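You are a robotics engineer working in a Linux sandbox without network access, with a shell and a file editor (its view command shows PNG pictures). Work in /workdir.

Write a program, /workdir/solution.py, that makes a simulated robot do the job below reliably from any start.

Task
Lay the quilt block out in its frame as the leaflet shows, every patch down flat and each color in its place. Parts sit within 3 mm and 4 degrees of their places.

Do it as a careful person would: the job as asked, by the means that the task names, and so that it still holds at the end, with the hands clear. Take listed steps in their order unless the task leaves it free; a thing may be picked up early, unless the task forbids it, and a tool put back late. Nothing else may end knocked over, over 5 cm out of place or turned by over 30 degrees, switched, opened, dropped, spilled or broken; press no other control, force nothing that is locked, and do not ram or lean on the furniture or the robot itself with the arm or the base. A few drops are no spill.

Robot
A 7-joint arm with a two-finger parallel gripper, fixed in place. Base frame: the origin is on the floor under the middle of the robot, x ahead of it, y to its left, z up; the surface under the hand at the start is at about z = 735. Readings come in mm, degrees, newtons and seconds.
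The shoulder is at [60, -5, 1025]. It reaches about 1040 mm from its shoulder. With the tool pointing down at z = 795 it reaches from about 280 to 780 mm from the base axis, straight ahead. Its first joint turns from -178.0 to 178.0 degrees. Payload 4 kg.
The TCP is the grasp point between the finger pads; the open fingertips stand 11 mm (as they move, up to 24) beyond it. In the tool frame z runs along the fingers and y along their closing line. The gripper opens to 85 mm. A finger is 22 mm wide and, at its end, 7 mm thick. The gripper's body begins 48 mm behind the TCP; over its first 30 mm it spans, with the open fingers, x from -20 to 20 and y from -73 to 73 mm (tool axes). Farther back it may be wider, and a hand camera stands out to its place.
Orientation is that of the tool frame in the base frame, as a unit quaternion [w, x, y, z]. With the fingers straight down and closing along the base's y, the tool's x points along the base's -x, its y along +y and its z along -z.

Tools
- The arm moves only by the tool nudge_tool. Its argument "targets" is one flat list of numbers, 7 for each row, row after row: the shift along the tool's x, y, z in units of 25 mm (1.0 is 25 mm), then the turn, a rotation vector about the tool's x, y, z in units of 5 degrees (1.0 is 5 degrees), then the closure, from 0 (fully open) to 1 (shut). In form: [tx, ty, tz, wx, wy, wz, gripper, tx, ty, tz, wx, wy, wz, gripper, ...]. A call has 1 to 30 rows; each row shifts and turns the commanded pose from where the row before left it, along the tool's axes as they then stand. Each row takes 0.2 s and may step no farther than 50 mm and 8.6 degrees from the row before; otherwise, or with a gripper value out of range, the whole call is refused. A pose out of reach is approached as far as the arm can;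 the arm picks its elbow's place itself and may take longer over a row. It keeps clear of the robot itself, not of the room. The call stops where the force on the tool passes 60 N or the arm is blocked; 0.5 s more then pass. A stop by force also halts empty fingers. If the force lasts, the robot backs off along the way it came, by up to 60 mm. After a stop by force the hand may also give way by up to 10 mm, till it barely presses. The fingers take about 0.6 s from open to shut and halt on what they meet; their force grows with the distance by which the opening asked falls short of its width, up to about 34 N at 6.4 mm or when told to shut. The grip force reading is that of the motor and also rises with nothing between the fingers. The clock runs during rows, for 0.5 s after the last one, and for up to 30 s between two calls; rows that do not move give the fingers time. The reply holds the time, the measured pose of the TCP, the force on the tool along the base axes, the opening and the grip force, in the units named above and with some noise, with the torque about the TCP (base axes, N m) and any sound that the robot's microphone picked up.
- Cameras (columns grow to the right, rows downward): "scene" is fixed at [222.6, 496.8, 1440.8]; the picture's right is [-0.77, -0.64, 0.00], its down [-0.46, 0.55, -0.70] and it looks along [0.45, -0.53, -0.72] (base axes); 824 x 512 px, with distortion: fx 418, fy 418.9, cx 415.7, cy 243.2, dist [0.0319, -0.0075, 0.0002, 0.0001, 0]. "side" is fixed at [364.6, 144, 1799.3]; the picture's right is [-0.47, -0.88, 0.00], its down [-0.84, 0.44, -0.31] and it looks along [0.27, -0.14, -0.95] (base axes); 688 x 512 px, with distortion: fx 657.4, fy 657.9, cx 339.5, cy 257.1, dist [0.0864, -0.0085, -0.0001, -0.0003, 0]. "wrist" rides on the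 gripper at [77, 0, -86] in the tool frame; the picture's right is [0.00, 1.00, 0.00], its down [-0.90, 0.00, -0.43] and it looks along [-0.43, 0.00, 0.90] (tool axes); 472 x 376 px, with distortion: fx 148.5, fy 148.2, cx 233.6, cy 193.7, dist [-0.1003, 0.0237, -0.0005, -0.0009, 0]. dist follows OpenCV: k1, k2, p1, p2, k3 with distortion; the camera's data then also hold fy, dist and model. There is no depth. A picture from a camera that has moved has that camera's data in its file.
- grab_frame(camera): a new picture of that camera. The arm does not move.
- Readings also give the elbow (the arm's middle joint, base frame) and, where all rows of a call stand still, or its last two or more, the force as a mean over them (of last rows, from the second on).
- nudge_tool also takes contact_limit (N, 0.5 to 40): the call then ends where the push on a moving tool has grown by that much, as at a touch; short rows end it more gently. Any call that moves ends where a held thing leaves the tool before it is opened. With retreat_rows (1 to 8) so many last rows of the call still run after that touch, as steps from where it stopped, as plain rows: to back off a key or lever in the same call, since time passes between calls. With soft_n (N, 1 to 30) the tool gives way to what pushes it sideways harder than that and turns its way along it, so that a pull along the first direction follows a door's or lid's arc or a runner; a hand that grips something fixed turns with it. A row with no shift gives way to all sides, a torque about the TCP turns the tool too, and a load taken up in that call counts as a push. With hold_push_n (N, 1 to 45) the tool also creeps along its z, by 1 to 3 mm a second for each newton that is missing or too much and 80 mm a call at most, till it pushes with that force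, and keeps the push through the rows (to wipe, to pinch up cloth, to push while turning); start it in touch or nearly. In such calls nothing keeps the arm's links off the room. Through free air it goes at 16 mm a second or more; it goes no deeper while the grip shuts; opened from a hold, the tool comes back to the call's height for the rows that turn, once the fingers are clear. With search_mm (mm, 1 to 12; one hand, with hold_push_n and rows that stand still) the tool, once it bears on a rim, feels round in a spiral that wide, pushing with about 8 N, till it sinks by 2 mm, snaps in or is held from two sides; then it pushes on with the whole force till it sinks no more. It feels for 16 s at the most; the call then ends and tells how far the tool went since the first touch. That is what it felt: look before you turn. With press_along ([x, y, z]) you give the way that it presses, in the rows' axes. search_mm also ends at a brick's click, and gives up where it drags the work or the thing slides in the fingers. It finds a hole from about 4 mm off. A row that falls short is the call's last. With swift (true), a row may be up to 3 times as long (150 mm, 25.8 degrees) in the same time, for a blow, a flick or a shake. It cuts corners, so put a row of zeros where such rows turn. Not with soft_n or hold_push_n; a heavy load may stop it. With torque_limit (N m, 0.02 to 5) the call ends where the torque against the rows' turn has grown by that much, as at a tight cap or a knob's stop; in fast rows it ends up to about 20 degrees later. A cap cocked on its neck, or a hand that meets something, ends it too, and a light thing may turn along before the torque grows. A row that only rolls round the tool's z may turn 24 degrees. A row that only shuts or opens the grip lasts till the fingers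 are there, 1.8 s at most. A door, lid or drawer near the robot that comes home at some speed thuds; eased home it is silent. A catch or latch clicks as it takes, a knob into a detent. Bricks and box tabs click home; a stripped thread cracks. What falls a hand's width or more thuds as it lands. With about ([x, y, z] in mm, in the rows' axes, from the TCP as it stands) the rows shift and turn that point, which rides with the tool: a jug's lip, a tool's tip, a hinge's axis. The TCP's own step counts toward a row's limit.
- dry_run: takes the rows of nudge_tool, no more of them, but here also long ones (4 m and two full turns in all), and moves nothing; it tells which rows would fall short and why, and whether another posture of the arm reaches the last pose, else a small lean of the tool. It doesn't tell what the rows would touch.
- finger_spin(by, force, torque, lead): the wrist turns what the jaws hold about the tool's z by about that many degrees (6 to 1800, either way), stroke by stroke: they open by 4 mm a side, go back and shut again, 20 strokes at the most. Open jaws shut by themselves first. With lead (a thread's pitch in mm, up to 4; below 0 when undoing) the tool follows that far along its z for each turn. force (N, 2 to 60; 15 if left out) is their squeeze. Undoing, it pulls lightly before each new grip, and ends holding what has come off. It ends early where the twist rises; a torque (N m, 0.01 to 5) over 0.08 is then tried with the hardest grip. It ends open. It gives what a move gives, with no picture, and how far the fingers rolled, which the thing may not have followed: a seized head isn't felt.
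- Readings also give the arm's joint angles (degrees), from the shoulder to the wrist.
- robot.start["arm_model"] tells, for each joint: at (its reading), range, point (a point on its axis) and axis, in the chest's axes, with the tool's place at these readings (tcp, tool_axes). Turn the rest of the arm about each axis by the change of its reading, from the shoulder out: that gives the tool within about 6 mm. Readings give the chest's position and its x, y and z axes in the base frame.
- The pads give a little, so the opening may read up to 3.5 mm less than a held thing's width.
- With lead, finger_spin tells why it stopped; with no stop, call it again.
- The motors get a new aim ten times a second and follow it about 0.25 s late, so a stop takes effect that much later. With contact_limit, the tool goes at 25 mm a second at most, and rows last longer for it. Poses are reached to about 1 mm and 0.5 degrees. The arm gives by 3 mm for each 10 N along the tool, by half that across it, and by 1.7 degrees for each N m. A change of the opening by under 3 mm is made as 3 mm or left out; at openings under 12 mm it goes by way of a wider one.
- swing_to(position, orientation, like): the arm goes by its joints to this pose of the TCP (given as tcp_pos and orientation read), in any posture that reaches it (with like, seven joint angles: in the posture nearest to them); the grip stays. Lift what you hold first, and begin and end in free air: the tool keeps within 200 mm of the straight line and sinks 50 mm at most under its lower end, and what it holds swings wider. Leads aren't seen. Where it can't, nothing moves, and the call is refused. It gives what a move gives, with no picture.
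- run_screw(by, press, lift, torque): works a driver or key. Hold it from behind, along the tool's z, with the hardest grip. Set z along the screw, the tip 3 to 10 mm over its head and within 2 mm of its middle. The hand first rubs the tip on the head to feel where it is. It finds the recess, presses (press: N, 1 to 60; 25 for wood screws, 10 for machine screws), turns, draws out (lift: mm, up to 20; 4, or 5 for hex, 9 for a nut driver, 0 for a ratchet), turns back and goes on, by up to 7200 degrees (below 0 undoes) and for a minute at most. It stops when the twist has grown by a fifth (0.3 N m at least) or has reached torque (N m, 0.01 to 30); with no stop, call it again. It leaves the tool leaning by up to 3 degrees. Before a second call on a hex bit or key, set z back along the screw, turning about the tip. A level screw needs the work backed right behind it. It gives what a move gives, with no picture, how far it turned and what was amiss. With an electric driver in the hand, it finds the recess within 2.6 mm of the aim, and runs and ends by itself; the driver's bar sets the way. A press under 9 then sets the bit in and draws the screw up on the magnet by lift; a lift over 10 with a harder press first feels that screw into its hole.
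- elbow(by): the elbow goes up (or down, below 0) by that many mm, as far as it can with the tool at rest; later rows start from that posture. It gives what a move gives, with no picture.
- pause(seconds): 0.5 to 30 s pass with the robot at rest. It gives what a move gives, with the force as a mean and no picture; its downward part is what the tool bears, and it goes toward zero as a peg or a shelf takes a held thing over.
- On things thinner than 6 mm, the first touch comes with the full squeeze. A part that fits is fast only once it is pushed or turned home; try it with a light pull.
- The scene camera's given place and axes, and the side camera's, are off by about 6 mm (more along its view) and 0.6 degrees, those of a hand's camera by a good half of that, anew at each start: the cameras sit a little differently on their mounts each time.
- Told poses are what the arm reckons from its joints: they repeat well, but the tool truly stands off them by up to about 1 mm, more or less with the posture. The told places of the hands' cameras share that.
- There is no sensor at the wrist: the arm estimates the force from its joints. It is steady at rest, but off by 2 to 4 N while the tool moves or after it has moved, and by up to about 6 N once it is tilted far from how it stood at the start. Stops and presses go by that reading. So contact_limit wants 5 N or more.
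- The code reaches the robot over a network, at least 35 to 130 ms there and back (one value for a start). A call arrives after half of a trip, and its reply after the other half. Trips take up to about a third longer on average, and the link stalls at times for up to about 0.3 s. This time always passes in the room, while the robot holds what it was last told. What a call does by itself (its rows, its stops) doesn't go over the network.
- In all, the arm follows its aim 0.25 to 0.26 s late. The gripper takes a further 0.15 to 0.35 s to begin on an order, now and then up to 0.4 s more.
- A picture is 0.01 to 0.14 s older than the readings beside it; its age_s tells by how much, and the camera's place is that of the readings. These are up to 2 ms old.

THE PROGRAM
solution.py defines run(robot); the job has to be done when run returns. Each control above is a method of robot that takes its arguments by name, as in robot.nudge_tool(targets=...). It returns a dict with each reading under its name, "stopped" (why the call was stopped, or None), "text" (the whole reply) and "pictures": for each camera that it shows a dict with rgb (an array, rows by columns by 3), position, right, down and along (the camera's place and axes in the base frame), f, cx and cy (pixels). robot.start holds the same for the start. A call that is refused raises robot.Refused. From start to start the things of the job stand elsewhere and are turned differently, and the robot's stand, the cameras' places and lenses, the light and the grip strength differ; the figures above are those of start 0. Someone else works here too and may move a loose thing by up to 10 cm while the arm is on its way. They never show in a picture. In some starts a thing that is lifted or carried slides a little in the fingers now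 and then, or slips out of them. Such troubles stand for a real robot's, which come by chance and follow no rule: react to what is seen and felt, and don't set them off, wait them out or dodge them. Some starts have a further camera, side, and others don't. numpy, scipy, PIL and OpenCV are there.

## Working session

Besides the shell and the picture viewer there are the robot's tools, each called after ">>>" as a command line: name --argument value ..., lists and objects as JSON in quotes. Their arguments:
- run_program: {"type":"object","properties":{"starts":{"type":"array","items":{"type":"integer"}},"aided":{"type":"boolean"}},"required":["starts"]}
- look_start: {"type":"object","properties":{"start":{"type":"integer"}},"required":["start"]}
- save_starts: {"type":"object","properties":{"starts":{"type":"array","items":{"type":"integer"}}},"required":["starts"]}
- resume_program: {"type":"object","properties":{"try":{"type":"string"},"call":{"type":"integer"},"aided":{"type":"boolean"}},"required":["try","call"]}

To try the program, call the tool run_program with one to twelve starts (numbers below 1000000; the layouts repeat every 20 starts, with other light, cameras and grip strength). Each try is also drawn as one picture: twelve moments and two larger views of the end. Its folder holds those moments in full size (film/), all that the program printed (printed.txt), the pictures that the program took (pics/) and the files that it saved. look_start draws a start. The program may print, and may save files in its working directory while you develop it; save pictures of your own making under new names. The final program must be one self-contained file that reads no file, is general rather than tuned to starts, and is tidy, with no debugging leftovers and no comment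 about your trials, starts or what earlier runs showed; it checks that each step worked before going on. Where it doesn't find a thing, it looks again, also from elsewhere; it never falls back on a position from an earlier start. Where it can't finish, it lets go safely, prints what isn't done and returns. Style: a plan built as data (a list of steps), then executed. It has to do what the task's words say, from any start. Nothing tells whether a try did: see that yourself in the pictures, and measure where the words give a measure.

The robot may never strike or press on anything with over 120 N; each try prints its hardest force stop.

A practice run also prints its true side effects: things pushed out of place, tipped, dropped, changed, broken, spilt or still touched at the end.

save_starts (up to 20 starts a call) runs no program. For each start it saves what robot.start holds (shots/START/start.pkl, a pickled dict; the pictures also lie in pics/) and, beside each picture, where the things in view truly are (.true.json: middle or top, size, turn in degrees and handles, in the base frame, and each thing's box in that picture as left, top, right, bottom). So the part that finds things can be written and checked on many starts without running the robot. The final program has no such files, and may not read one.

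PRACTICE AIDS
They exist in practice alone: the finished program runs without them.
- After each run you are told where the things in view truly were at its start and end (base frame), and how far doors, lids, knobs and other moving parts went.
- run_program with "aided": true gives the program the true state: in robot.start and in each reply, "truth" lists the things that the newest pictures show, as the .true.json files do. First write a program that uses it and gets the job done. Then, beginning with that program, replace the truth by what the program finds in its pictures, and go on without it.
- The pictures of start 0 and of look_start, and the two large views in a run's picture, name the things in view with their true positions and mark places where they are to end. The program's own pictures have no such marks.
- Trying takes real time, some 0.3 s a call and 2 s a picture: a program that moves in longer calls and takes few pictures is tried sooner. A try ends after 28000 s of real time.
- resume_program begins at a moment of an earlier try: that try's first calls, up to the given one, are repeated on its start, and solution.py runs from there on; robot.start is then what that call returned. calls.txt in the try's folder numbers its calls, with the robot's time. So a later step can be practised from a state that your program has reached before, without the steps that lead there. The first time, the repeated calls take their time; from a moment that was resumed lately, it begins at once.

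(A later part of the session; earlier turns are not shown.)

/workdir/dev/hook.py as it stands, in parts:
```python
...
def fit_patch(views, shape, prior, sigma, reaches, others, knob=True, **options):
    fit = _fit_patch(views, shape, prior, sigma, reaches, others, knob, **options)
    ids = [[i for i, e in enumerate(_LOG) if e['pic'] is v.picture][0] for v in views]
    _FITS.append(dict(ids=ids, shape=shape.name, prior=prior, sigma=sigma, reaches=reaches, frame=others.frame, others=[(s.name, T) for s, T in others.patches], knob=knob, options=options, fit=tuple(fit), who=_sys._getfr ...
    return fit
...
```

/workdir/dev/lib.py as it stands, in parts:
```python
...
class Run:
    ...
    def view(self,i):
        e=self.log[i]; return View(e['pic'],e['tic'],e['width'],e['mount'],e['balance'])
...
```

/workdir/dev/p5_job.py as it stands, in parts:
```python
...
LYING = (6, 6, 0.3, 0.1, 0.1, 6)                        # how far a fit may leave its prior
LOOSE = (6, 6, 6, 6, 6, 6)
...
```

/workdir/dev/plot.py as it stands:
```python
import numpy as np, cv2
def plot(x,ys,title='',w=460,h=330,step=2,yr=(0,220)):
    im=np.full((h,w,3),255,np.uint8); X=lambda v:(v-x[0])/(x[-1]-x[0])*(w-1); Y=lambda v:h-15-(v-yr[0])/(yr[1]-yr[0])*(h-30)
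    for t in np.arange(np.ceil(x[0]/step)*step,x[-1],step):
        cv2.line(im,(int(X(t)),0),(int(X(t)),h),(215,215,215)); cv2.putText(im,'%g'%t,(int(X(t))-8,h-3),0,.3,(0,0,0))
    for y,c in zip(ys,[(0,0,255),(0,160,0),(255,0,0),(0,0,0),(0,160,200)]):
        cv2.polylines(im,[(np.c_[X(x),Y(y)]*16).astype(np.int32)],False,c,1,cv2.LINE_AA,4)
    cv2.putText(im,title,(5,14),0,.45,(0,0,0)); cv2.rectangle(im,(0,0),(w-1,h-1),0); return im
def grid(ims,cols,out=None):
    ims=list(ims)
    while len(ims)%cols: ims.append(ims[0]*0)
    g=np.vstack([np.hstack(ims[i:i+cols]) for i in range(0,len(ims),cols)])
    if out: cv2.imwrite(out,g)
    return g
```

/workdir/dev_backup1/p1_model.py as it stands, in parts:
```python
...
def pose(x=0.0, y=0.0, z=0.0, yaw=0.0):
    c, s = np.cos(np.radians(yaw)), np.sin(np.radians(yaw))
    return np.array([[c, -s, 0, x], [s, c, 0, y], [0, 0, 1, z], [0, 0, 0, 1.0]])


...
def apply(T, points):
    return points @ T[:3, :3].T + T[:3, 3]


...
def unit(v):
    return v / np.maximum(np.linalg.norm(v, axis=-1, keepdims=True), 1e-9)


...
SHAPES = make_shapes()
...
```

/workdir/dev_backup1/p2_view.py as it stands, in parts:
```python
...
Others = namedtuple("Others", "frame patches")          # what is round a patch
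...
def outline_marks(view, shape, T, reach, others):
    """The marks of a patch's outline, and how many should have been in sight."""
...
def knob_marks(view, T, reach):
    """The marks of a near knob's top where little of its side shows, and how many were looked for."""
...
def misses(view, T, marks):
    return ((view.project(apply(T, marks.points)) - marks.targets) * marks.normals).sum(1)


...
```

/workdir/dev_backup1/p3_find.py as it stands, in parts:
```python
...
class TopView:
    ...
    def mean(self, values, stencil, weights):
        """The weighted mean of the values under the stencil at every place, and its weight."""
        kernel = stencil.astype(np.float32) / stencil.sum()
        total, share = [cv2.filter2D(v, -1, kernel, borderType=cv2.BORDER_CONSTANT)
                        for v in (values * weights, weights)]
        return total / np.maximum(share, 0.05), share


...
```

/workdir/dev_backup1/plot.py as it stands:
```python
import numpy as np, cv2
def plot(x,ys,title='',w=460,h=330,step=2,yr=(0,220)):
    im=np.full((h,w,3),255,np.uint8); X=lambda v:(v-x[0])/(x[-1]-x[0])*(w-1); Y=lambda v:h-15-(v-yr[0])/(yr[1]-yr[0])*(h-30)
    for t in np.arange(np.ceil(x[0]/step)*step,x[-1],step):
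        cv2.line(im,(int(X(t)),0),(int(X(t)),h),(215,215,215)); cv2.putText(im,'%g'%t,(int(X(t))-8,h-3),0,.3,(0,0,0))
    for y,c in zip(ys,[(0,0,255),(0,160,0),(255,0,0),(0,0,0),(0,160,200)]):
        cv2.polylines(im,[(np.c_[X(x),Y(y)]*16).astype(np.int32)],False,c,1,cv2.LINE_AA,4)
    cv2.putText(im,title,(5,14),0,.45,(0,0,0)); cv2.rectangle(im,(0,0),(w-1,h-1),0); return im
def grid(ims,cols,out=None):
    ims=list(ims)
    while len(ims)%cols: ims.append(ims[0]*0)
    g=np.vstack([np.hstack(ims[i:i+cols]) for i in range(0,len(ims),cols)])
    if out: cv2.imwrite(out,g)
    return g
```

View /workdir/v/a.png

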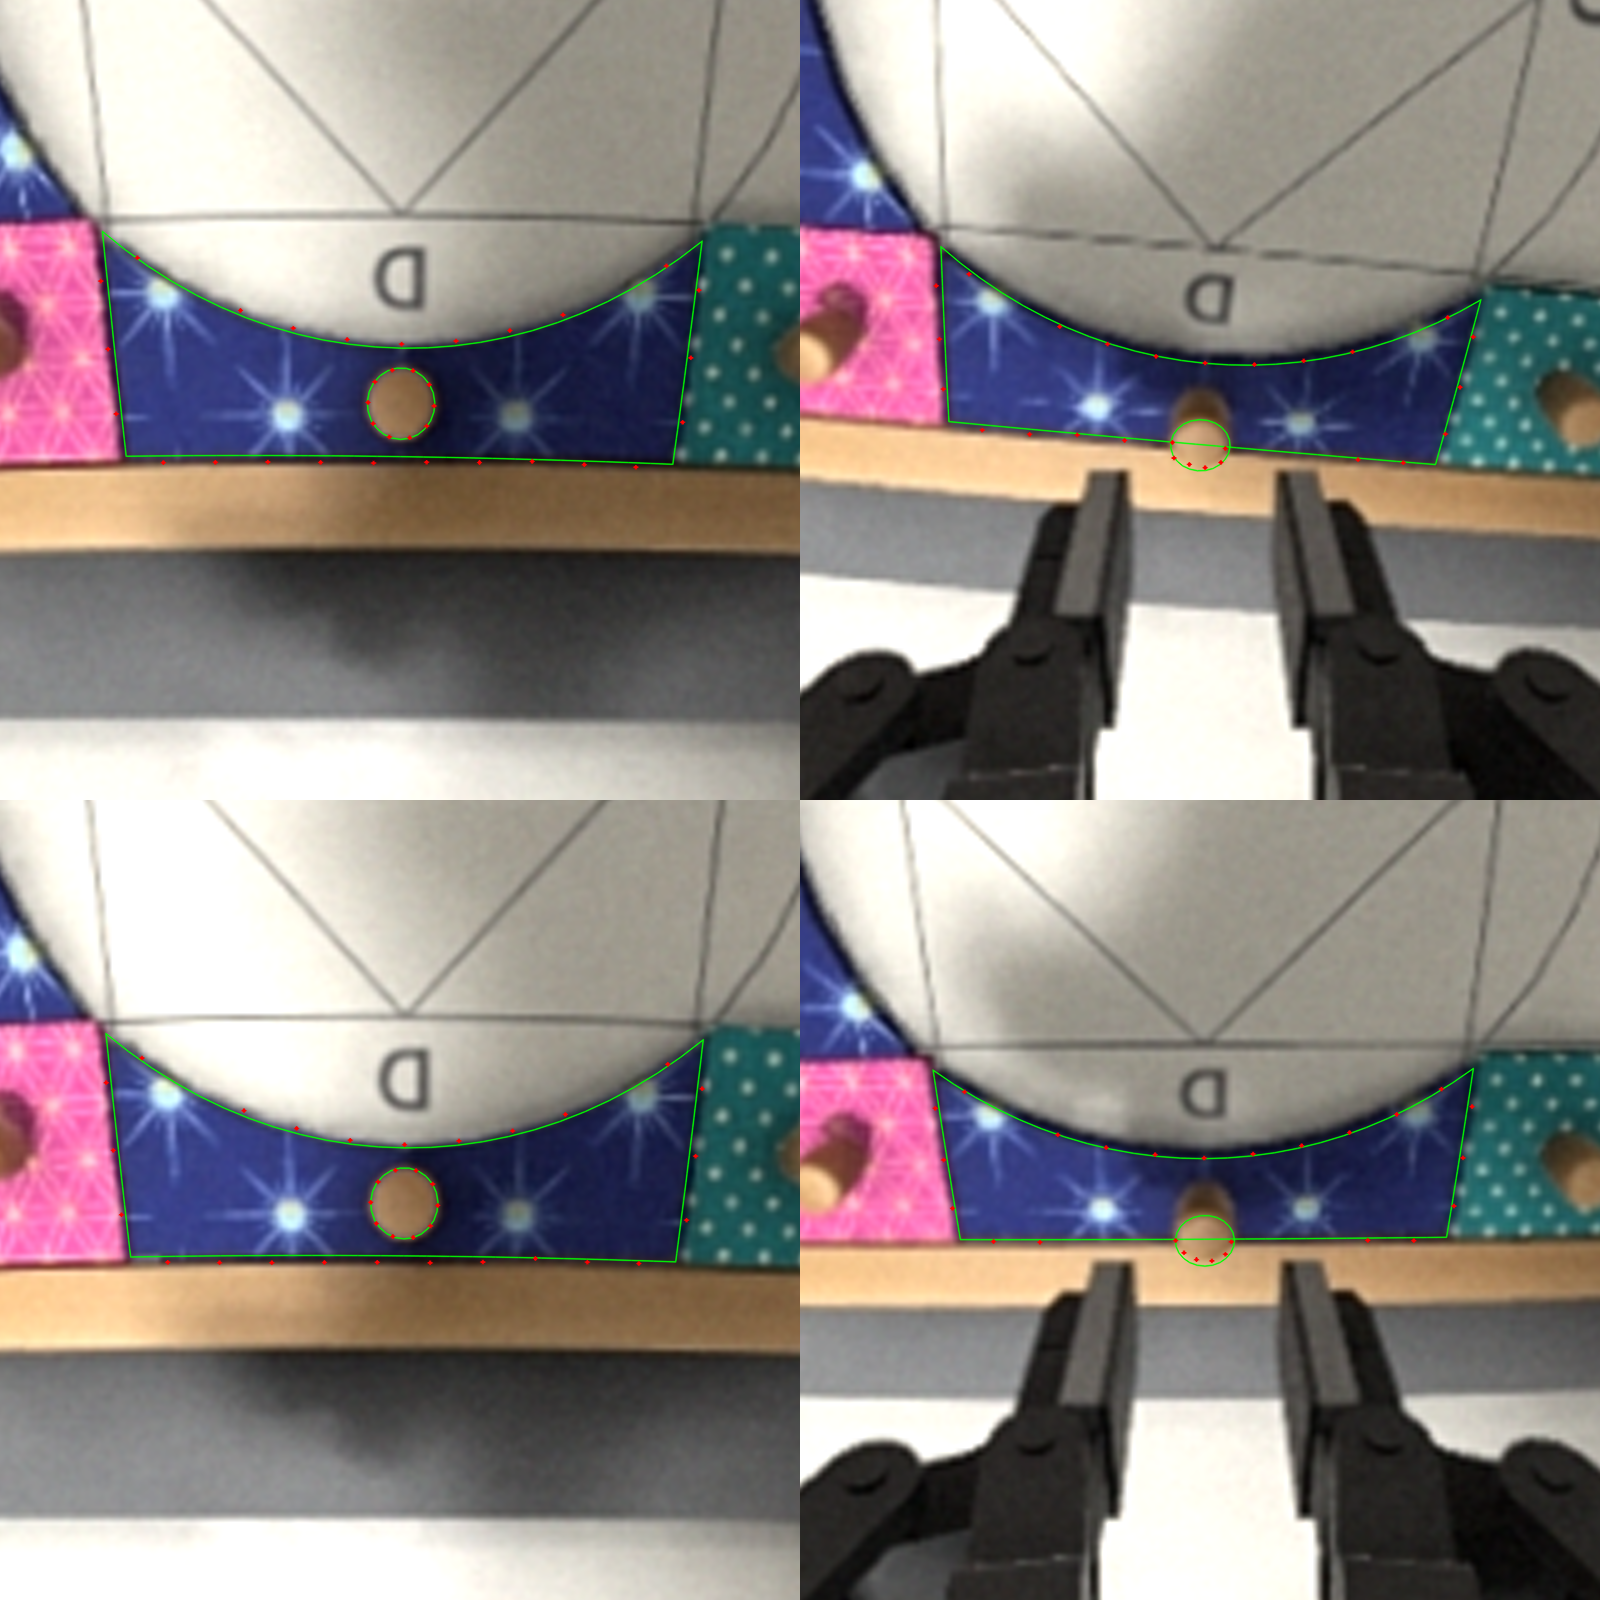

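```bash
cd /workdir; cut -c1-230 runs/006_start2/printed.txt | grep -v "  loose\|inspect \|    frame \|examine\|grasp\|width" | head -150
```

```text
    [pic 0]    [pic 1]    [pic 2]    [pic 3]    [pic 4]    [pic 5]calibrated [-1.68  1.2   0.53 -0.19  0.04  0.06  0.   -0.59 -0.48] [629.87   0.19 760.05] [-0.01  0.1   0.49] 0.9882697947214076 [1.02 1.   0.98]
floor -1.854353263569692 758.2 [-1.68  0.4   2.21]
far left teal corner square
    [pic 11] TRUE held [ 43.35 257.22 -50.74] yaw 4.3 tilt 0    held still [ 0.3  -0.06  0.02  0.    0.01 -0.  ] 1.0 5 moved [ 0.46 -0.1   0.    0.01  0.03 -0.14] 1.0 5
    [pic 12] TRUE held [ 42.44 257.86 -14.5 ] yaw 4.8 tilt 0    held still [ 0.17 -0.07  0.02  0.    0.01  0.  ] 1.0 5 moved [ 0.08 -0.17  0.16  0.12  1.27 -0.02] 1.0 5
  touch entry [-2.75 -2.75] 3.2 off [ 0.72 -0.05 -0.63  0.05 -0.09 -0.23] 2.2 arm [ 0.55 -0.31 -0.32  0.12 -0.09 -0.25]
  slid [ 0.52 -0.4   0.   -0.    0.   -0.15] z 0.4
  check [-0.36  0.41  0.1  -0.01  0.    0.22] 1.0 free [ 0.15  0.06 -1.63  0.49 -0.18 -0.21] 0.95 rise -1.3 OFF [0.86 0.72] [1.12 0.07] crowd 0.0
near left pink corner square
    [pic 17] TRUE held [ 0.72 -0.21  0.04] yaw -0.3 tilt 0    held still [-0.41 -0.11 -0.   -0.   -0.    0.02] 1.0 5 moved [-0.59 -0.19  0.11  0.05  0.88 -0.08] 1.0 5
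    [pic 18] TRUE held [ 0.84  0.15 -0.07] yaw -0.3 tilt 0    held still [-0.41 -0.01 -0.01 -0.   -0.    0.02] 1.0 5 moved [-0.58 -0.02  0.06  0.03  0.44  0.08] 1.0 5
  touch entry [ 3.   -2.75] 3.0 off [ 0.61 -0.21  0.41  0.16 -0.17 -0.03] 3.2 arm [ 0.43 -0.34  0.45  0.16 -0.26 -0.04]
  slid [-0.27  0.26  0.   -0.   -0.   -0.03] z 1.0
  check [ 0.75 -0.38  0.   -0.02 -0.02 -0.14] 1.0 free [ 0.2  -0.25 -1.64 -0.95 -0.7  -0.07] 0.94 rise -1.0 OFF [-0.23  0.58] [0.62 0.17] crowd 0.53
near right teal corner square
    [pic 23] TRUE held [ 0.29 -0.25  0.15] yaw -0.0 tilt 0    held still [ 0.12 -0.06  0.01  0.    0.   -0.01] 1.0 5 moved [ 0.19 -0.11 -0.01  0.   -0.05 -0.26] 1.0 5
    [pic 24] TRUE held [ 0.58 -1.12  0.24] yaw -0.5 tilt 0    held still [-0.2   0.05 -0.    0.   -0.   -0.04] 1.0 5 moved [-3.1   0.22  0.14  0.1   0.9  -0.64] 1.0 5
  touch entry [3. 3.] 3.2 off [ 0.17 -0.97 -0.27 -0.1   0.03  0.16] 2.2 arm [ 0.14 -0.81 -0.12 -0.07 -0.    0.3 ]
  slid [ 0.49  0.69  0.   -0.   -0.    0.16] z 0.8
  check [-0.19 -0.4   0.11 -0.01  0.   -0.28] 1.0 free [ 0.15  0.06 -2.1   0.59 -0.21 -0.34] 0.97 rise -1.7 OFF [-0.39 -0.41] [0.57 0.13] crowd 0.35
far right pink corner square
    [pic 29] TRUE held [-0.17 -0.05 -0.86] yaw -0.4 tilt 0    held still [ 0.27 -0.01  0.01 -0.    0.    0.05] 1.0 6 moved [ 0.36  0.    0.   -0.02 -0.48  0.28] 1.0 6
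    [pic 30] TRUE held [ 0.13  0.24 -1.21] yaw 0.6 tilt 0    held still [-0.01  0.07 -0.   -0.   -0.    0.09] 1.0 6 moved [ 0.02  0.11  0.   -0.04 -0.65  0.49] 1.0 6
  touch entry [-2.75  3.  ] 3.2 off [ 0.1  -0.55  0.39 -0.16 -0.08  0.02] 2.6 arm [ 0.17 -0.48  0.37 -0.16 -0.08  0.1 ]
  slid [ 0.08 -0.15  0.    0.   -0.    0.02] z 0.1
  check [-0.35  0.53  0.01 -0.01  0.02  0.53] 1.0 free [-0.18 -0.08 -1.01 -0.2   0.86  0.38] 0.84 rise -0.6 OFF [ 0.43 -0.32] [0.53 0.55] crowd 0.56
far navy arch
    [pic 36] TRUE held [ 1.42  0.8  -0.32] yaw -0.2 tilt 0    held still [ 0.21  0.02 -0.03 -0.    0.    0.03] 1.0 10 moved [ 0.44  0.03 -0.39  0.01 -0.03  0.06] 1.0 10
    [pic 37] TRUE held [ 1.31 -0.01 -0.99] yaw -0.3 tilt 0    held still [-0.22  0.07  0.03 -0.   -0.01  0.1 ] 0.8 8 moved [-2.19 -0.18  0.61 -0.36 -1.48  2.31] 0.82 9
  touch entry [-2.5   0.25] 1.0 off [ 0.43  0.38  0.39  0.26 -0.1   0.04] 0.6 arm [ 0.38  0.43  0.49  0.32 -0.11  0.11]
  slid [ 0.42  0.03  0.   -0.    0.    0.16] z 0.8
  check [-0.52 -0.04  0.53 -0.02  0.   -0.17] 0.81 free [ 0.46 -0.46 -1.43 -1.24 -1.08  0.22] 0.73 rise 0.6 OFF [ 0.59 -0.01] [0.59 0.01] crowd 0.11
left navy arch
    [pic 42] TRUE held [-0.34  0.12 -0.76] yaw -0.1 tilt 0    held still [ 0.21 -0.02 -0.02 -0.01  0.    0.15] 0.9 9 moved [ 0.4  -0.   -0.28 -0.23  0.81  0.12] 1.0 10
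    [pic 43] TRUE held [ 0.35  1.27 -0.92] yaw -0.1 tilt 0    held still [-0.   -0.02  0.02 -0.   -0.   -0.01] 0.2 2 moved [-3.   -0.28  0.74 -0.27 -1.38  0.3 ] 1.0 14
Setback in 'lay the left navy arch': the patch has slipped in the fingers
left navy arch
    [pic 48] TRUE held [ 0.6   0.62 -0.65] yaw 0.0 tilt 0    held still [ 0.3  -0.01 -0.02 -0.01  0.01  0.14] 0.9 9 moved [ 0.51 -0.03 -0.41 -0.2   1.15  0.13] 1.0 10
    [pic 49] TRUE held [ 0.41  0.37 -0.94] yaw -0.3 tilt 0    held still [0. 0. 0. 0. 0. 0.] 0.0 0 moved [-2.76  0.05 -0.01  0.02  0.09  0.47] 0.85 11
Setback in 'lay the left navy arch': the patch has slipped in the fingers
left navy arch
    [pic 54] TRUE held [-0.04  0.19 -0.52] yaw -0.3 tilt 0    held still [ 0.43 -0.01 -0.01 -0.    0.01  0.01] 0.9 9 moved [ 0.84 -0.04 -0.47 -0.23  1.08 -0.15] 0.9 9
    [pic 55] TRUE held [ 0.41  0.3  -0.13] yaw -0.3 tilt 0    held still [ 0.03  0.01  0.    0.    0.   -0.04] 0.3 3 moved [-2.58  0.05 -0.01  0.04 -0.11  0.4 ] 0.7 7
  touch entry [ 0.25 -2.25] 1.0 off [ 0.88 -0.51  0.09  0.25 -0.12 -0.11] 0.2 arm [ 0.64 -0.63  0.11  0.25 -0.1  -0.06]
  slid [ 0.26 -0.26  0.   -0.   -0.   -0.11] z 0.3
  check [ 0.07 -0.56  0.47 -0.02 -0.02 -0.05] 0.7 free [ 0.25  0.11 -0.28 -0.51 -0.65 -0.26] 0.73 rise 1.1 OFF [ 0.33 -0.12] [0.35 0.15] crowd 0.83
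    [pic 60] TRUE held [-0.14  0.6  -1.44] yaw -0.2 tilt 0    held still [-0.35 -0.04  0.02  0.    0.03 -0.09] 0.83 15 moved [-1.09  0.33  0.65  0.19  2.71  0.13] 0.89 16
  slid [-0.39  0.39  0.   -0.   -0.   -0.22] z 1.2
  check [ 0.05 -0.33  0.46 -0.    0.01  0.2 ] 0.81 free [ 0.09 -0.21  0.98 -0.28 -0.16 -0.01] 0.77 rise 1.8 OFF [-0.34  0.76] [0.83 0.02] crowd 0.35
near navy arch
    [pic 65] TRUE held [ 78.32  80.45 -36.43] yaw -0.3 tilt 0    held still [ 0.04  0.07 -0.02  0.01  0.02  0.09] 0.88 14 moved [ 0.31  0.08 -0.3   0.31  2.23  0.19] 0.94 15
    [pic 66] TRUE held [78.08 80.43 -0.91] yaw -0.2 tilt 0    held still [ 0.13 -0.15  0.07  0.01  0.03 -0.09] 0.88 15 moved [-0.41  0.06  0.92  0.18  2.25 -0.06] 1.0 17
  touch entry [3. 0.] 0.8 off [ 0.17  0.15  0.21  0.13  0.2  -0.  ] 1.0 arm [ 0.5   0.15  0.23  0.15  0.16 -0.03]
  slid [-0.13 -0.13 -0.   -0.    0.   -0.  ] z 0.6
  check [ 0.22  0.09  0.51 -0.01 -0.02 -0.59] 0.73 free [ 0.4  -0.09  0.72 -0.39 -1.22  0.37] 0.75 rise 2.3 OFF [-0.61 -0.05] [0.61 0.59] crowd 0.74
right navy arch
    [pic 71] TRUE held [ 0.55 -1.29 -0.2 ] yaw -0.2 tilt 0    held still [ 0.09  0.15 -0.01 -0.   -0.    0.24] 1.0 10 moved [ 0.19 -0.01 -0.11  0.38 -0.67  0.6 ] 1.0 10
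    [pic 72] TRUE held [ 0.16 -1.11  0.28] yaw -0.2 tilt 0    held still [ 0.47 -0.02  0.07 -0.01  0.    0.18] 0.8 8 moved [-4.74 -0.17  0.75 -0.12 -1.24 -0.08] 1.0 14
  touch entry [0.   2.25] 0.6 off [-0.37  0.26  0.67 -0.03  0.07 -0.13] 0.4 arm [-0.27  0.26  0.55 -0.01  0.06 -0.12]
  slid [-0.19  0.1   0.   -0.   -0.   -0.13] z 0.8
  check [ 0.02  0.54  0.57 -0.01 -0.02  0.12] 0.97 free [ 0.81 -0.21 -3.24 -0.42 -2.13  0.09] 0.89 rise -0.5 OFF [-0.17 -0.06] [0.18 0.02] crowd 0.66
far cream curve
    [pic 78] TRUE held [ 0.52  0.13 -0.68] yaw -0.4 tilt 0    held still [-0.32  0.02 -0.03  0.01  0.01 -0.05] 1.0 11 moved [-0.21 -0.28  0.05 -0.2   3.95  0.07] 1.0 11
    [pic 79] TRUE held [1.28 0.31 0.22] yaw -0.5 tilt 0    held still [-0.34 -0.03 -0.03  0.    0.01 -0.04] 0.91 10 moved [-0.69 -0.14  0.08 -0.25  1.1   0.18] 1.0 12
  touch entry [-4.   0.5] 2.24 off [ 0.46  0.37 -0.   -0.1  -0.02  0.1 ] 2.04 arm [ 0.46  0.22 -0.07 -0.09 -0.01  0.12]
  slid [-0.4  -0.11  0.   -0.    0.    0.1 ] z 0.7
  check [ 0.53 -0.07 -0.01  0.   -0.05 -0.03] 0.87 free [ 0.09  0.02 -0.52  0.22 -2.04  0.06] 0.96 rise -0.1 OFF [ 1.03 -0.17] [1.04 0.07] crowd -0.06
left cream curve
    [pic 84] TRUE held [-0.13 -0.32 -0.47] yaw -0.5 tilt 0    held still [-0.27 -0.08 -0.01 -0.   -0.   -0.03] 0.55 6 moved [-2.    0.14  0.24 -0.12 -4.68  1.  ] 0.69 9
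    [pic 85] TRUE held [ 0.63  0.14 -1.02] yaw -0.5 tilt 0    held still [-0.2  -0.01 -0.01 -0.01  0.01  0.16] 0.73 8 moved [-0.4  -0.06  0.05 -0.27  2.13 -0.02] 0.73 8
  touch entry [-1.  -4.5] 2.16 off [ 0.64  0.1   0.14  0.01 -0.11  0.09] 1.8 arm [ 0.67  0.1   0.05 -0.   -0.08  0.13]
  slid [-0.7   0.22  0.   -0.    0.    0.09] z 0.3
  check [-0.09 -0.08 -0.01  0.05 -0.01 -0.08] 0.94 free [ 0.13 -0.01  0.96  1.83 -0.41 -0.12] 0.96 rise 1.4 OFF [-0.79  1.04] [1.31 0.  ] crowd -0.14
near cream curve
    [pic 90] TRUE held [-0.24 -0.13 -0.43] yaw -0.1 tilt 0    held still [ 0.34 -0.12  0.04 -0.01  0.    0.14] 0.89 8 moved [ 0.34 -0.11  0.21 -0.02 -1.27  0.27] 0.89 8
    [pic 91] TRUE held [-0.07 -0.26 -0.88] yaw -1.1 tilt 0    held still [ 0.55 -0.12  0.05 -0.01  0.01  0.06] 1.0 10 moved [ 0.58 -0.11  0.08 -0.03  1.6  -0.04] 1.0 10
  touch entry [ 4.5 -1. ] 2.4 off [ 0.67  0.35 -0.15 -0.13 -0.09 -0.32] 2.2 arm [ 0.56  0.05 -0.48 -0.12 -0.17 -0.24]
  slid [ 0.73 -0.12  0.    0.    0.    0.25] z 0.7
  check [-0.54 -0.06 -0.03 -0.    0.04 -0.39] 0.84 free [-0.24 -0.49 -0.24 -0.41  3.2   0.33] 0.83 rise 0.4 OFF [-0.72 -0.17] [0.74 0.14] crowd 0.31
right cream curve
    [pic 96] TRUE held [ 0.69 -0.17  0.23] yaw -0.3 tilt 0    held still [-0.03  0.02 -0.01 -0.    0.01  0.02] 0.91 10 moved [ 0.17  0.   -0.01 -0.08  1.79 -0.02] 0.92 11
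    [pic 97] TRUE held [-0.21 -0.79  0.61] yaw -0.4 tilt 0    held still [-0.12 -0.   -0.01  0.    0.01 -0.04] 1.0 11 moved [-0.14 -0.07  0.04 -0.07  1.65 -0.04] 1.0 12
  touch entry [0.25 4.  ] 1.4 off [ 0.35 -0.22  0.15  0.04  0.13 -0.06] 1.0 arm [ 0.59 -0.25  0.06  0.06  0.11  0.02]
  slid [ 0.38  0.18  0.   -0.    0.   -0.06] z 0.0
  check [-0.48  0.23  0.07 -0.05 -0.01  0.25] 0.68 free [-0.13 -0.29 -2.35 -3.34  0.16 -0.26] 0.92 rise -1.6 OFF [-0.11 -0.49] [0.5  0.19] crowd 0.59
far left pink triangle
    [pic 103] TRUE held [-0.21 -1.03 -0.08] yaw -0.2 tilt 0    held still [-0.    0.05 -0.    0.   -0.   -0.04] 1.0 6 moved [ 0.01  0.01 -0.    0.04 -0.25 -0.14] 1.0 6
    [pic 104] TRUE held [ 0.4  -0.37 -0.03] yaw -0.2 tilt 0    held still [-0.02  0.25 -0.    0.   -0.   -0.04] 0.83 5 moved [ 0.06  0.54 -0.03  0.08 -0.36  0.52] 1.0 6
  touch entry [-2.75 -2.75] 3.4 off [ 0.68 -0.5  -0.13 -0.3   0.16 -0.14] 2.6 arm [ 0.59 -0.5  -0.59 -0.29  0.14 -0.08]
  slid [-0.51 -0.32  0.   -0.    0.   -0.14] z 0.4
  check [-0.1  -0.96  0.08 -0.01 -0.02 -0.43] 0.7 free [ 1.09 -1.53 -3.15 -4.92 -3.6   0.49] 0.86 rise 1.3 OFF [ 0.23 -0.44] [0.49 0.57] crowd 1.71
    [pic 109] TRUE held [-0.33 -0.02  1.84] yaw -1.1 tilt 0    held still [-0.14  0.   -0.    0.   -0.   -0.06] 0.4 2 moved [-1.87  0.05 -0.   -0.03 -0.46  0.54] 1.0 5
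  slid [-0.38 -0.57  0.    0.    0.   -0.12] z 0.9
  check [-0.65  0.83  0.04  0.    0.   -0.57] 0.81 free [ 0.21 -0.11 -1.89  0.17 -0.29 -0.55] 0.71 rise -1.7 OFF [-0.18  1.11] [1.13 0.68] crowd 0.98
near left teal triangle
    [pic 114] TRUE held [ 0.49  0.69 -0.73] yaw -0.4 tilt 1    held still [ 0.08  0.11 -0.   -0.01  0.    0.04] 0.86 6 moved [ 0.35  0.18 -0.25 -0.38 -0.97  0.34] 1.0 7
    [pic 115] TRUE held [ 0.57  0.91 -0.67] yaw -0.4 tilt 0    held still [-0.4   0.05 -0.03 -0.01 -0.01  0.14] 1.0 7 moved [-0.57 -0.52  0.09  0.15  0.44  0.26] 0.86 6
  touch entry [ 2.5 -3.5] 2.6 off [ 0.03  0.19 -0.16  0.08 -0.19  0.12] 2.52 arm [ 0.03  0.13 -0.44  0.05 -0.2   0.14]
  slid [-0.16 -0.39  0.   -0.    0.    0.12] z 1.6
  check [-0.29  0.81  0.07  0.02 -0.02 -0.15] 1.0 free [ 0.09  0.01  0.76  0.41 -0.66 -0.06] 0.93 rise 1.4 OFF [-1.31  1.27] [1.82 0.02] crowd -0.6
near right pink triangle
    [pic 120] TRUE held [-0.05 -0.37  0.81] yaw -0.3 tilt 0    held still [ 0.07  0.12 -0.01  0.01  0.   -0.08] 1.0 8 moved [ 0.26  0.15 -0.26  0.14 -0.01 -0.12] 1.0 8
    [pic 121] TRUE held [ 0.61 -1.08 -0.2 ] yaw -0.3 tilt 0    held still [ 0.02  0.23 -0.01  0.01  0.   -0.11] 0.88 7 moved [ 0.4   0.39 -0.29  0.14 -0.43  0.08] 0.75 6
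  touch entry [3.25 2.75] 3.0 off [ 0.32  0.44 -0.35  0.13 -0.12 -0.05] 2.96 arm [ 0.14  0.41 -0.4   0.1  -0.16 -0.08]
  slid [-0.55  0.69  0.   -0.    0.   -0.05] z 1.0
  check [ 0.04 -0.76 -0.02 -0.04  0.03 -0.53] 1.0 free [ 0.09 -0.15 -0.75 -0.89  0.48  0.15] 0.91 rise -0.3 OFF [-1.37 -0.92] [1.65 0.58] crowd -0.04
far right teal triangle
    [pic 126] TRUE held [ 0.08 -0.21 -0.67] yaw -0.2 tilt 0    held still [ 0.39 -0.18  0.01 -0.    0.01  0.02] 1.0 5 moved [ 1.14 -0.44 -0.04  0.03  0.33  0.15] 1.0 5
    [pic 127] TRUE held [ 0.04 -0.37 -1.26] yaw -0.2 tilt 0    held still [ 0.41 -0.1   0.01 -0.    0.01 -0.02] 1.0 5 moved [ 1.25 -0.44 -0.04 -0.    0.3   0.04] 1.0 5
  touch entry [-2.75  2.  ] 1.56 off [-0.14  0.03  0.05  0.15  0.01 -0.21] 1.56 arm [-0.14 -0.03  0.21  0.14 -0.03 -0.2 ]
  slid [-1.09  0.09  0.    0.    0.   -0.21] z 1.1
  check [ 0.3  -0.15  0.31 -0.01  0.   -0.11] 0.85 free [ 0.34  0.    1.66 -0.41 -0.95  0.36] 0.91 rise 2.4 OFF [ 0.07 -0.91] [0.91 0.32] crowd 0.71
middle yellow large square
    [pic 133] TRUE held [ 1.29  0.26 -0.59] yaw 45.0 tilt 1    held still [-0.48  0.21 -0.02  0.02 -0.01  0.26] 1.0 14 moved [-0.59  0.25 -0.1   0.22 -0.72  0.43] 1.0 14
    [pic 134] TRUE held [ 0.39  0.23 -0.96] yaw 43.9 tilt 0    held still [-0.42 -0.08  0.04 -0.02  0.01 -0.07] 1.0 16 moved [-0.53 -0.09  0.33 -0.47  0.21 -0.15] 1.0 16
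  touch entry [-0.5  0. ] 0.8 off [ 0.35 -0.26  0.46 -0.02 -0.28 -0.28] 0.8 arm [ 0.47 -0.1   0.32  0.06 -0.29 -0.21]
  slid [ 0.05 -0.27  0.   -0.    0.   -0.28] z 0.9
  check [ 0.22  0.15  0.57 -0.   -0.03 -0.07] 0.95 free [-0.13 -0.16  0.32  0.17 -0.86  0.  ] 0.79 rise 1.8 OFF [ 0.27 -0.12] [0.3  0.35] crowd 0.0
The quilt block is laid out.
cpu 27.135411871 wall 545.6806111335754
```

```bash
cd /workdir/dev; cat > t18.py <<'E'
from lib import *
rows=[];rows2=[]
for name in ('005','006_start1','006_start2'):
    R=Run(name)
    for f in R.fits:
        if f['who']=='examine' and len(f['ids'])==2 and f['sigma']==LYING and f['fit'][0][2,3]<755:
            vs=[R.view(i) for i in f['ids']]; sh=SHAPES[f['shape']]
            O=Others(R.log[f['ids'][0]]['frame'],[(SHAPES[n],T) for n,T in f['others']])
            fit=fit_patch(vs,sh,f['fit'][0],LOOSE,(3,2),O,False); T=fit.pose
            T=fit_patch(vs,sh,f['prior'],LYING,(3,2),O,False).pose
            for k,v in enumerate(vs):
                m,n=knob_marks(v,T,3); r=misses(v,T,m); P=apply(T,m.points); out=unit(P-apply(T,np.array([0,0,18.])))
                d=(unit(v.eye-P)*out).sum(1); dist=np.linalg.norm(v.eye-P,axis=1)
                rows+= [(name,sh.name,k,a,b*c/148) for a,b,c in zip(d,r,dist)]
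                m,n=outline_marks(v,sh,T,3,O); r=misses(v,T,m)
                rows2+=[(name,sh.name,k,np.mean(r),np.std(r),fit.pose[2,3]-T[2,3])]
for name in ('005','006_start1','006_start2'):
  for k in (0,1):
    for lo,hi in ((-1,-.45),(-.45,-.3),(-.3,-.12),(-.12,.05),(.05,.2)):
        x=[r[4] for r in rows if r[0]==name and r[2]==k and lo<=r[3]<hi]
        if len(x)>3: print(name,k,lo,hi,len(x),'%.2f %.2f'%(np.median(x),np.std(x)))
for name in ('005','006_start1','006_start2'):
  for s in SHAPES:
    for k in (0,1):
        x=np.array([r[3:] for r in rows2 if r[:3]==(name,s,k)])
        if len(x): print(name,s,k,len(x),x.mean(0))
E
python3 t18.py
```

```text
005 0 -0.12 0.05 130 -0.00 0.31
005 1 -1 -0.45 17 0.97 0.32
005 1 -0.45 -0.3 25 0.97 0.45
005 1 -0.3 -0.12 12 0.74 0.49
005 1 -0.12 0.05 22 0.30 0.75
005 1 0.05 0.2 5 1.88 0.69
006_start1 0 -0.12 0.05 90 0.03 0.22
006_start1 1 -1 -0.45 10 0.76 0.25
006_start1 1 -0.45 -0.3 15 0.94 0.18
006_start1 1 -0.3 -0.12 13 0.76 0.28
006_start1 1 -0.12 0.05 14 0.29 0.34
006_start1 1 0.05 0.2 4 1.41 0.34
006_start2 0 -0.12 0.05 190 0.11 0.39
006_start2 1 -1 -0.45 17 1.11 0.43
006_start2 1 -0.45 -0.3 37 0.98 0.40
006_start2 1 -0.3 -0.12 23 0.94 0.26
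006_start2 1 -0.12 0.05 36 0.53 0.46
006_start2 1 0.05 0.2 4 1.72 0.49
005 corner square 0 4 [-0.19  0.21  1.08]
005 corner square 1 4 [-0.11  0.3   1.08]
005 arch 0 5 [-0.08  0.37  0.22]
005 arch 1 5 [0.22 0.41 0.22]
005 curve 0 4 [-0.13  0.16  0.23]
005 curve 1 4 [-0.06  0.2   0.23]
006_start1 corner square 0 4 [-0.18  0.14  1.03]
006_start1 corner square 1 4 [-0.04  0.15  1.03]
006_start1 arch 0 5 [-0.07  0.29  0.29]
006_start1 arch 1 5 [0.15 0.2  0.29]
006_start2 corner square 0 4 [-0.03  0.46  0.41]
006_start2 corner square 1 4 [-0.07  0.21  0.41]
006_start2 arch 0 6 [-0.02  0.31  0.32]
006_start2 arch 1 6 [0.16 0.27 0.32]
006_start2 curve 0 4 [-0.05  0.16  0.14]
006_start2 curve 1 4 [-0.04  0.17  0.14]
006_start2 triangle 0 4 [0.   0.13 0.14]
006_start2 triangle 1 4 [0.04 0.27 0.14]
006_start2 large square 0 1 [-0.04  0.13  0.12]
006_start2 large square 1 1 [-0.05  0.34  0.12]
```

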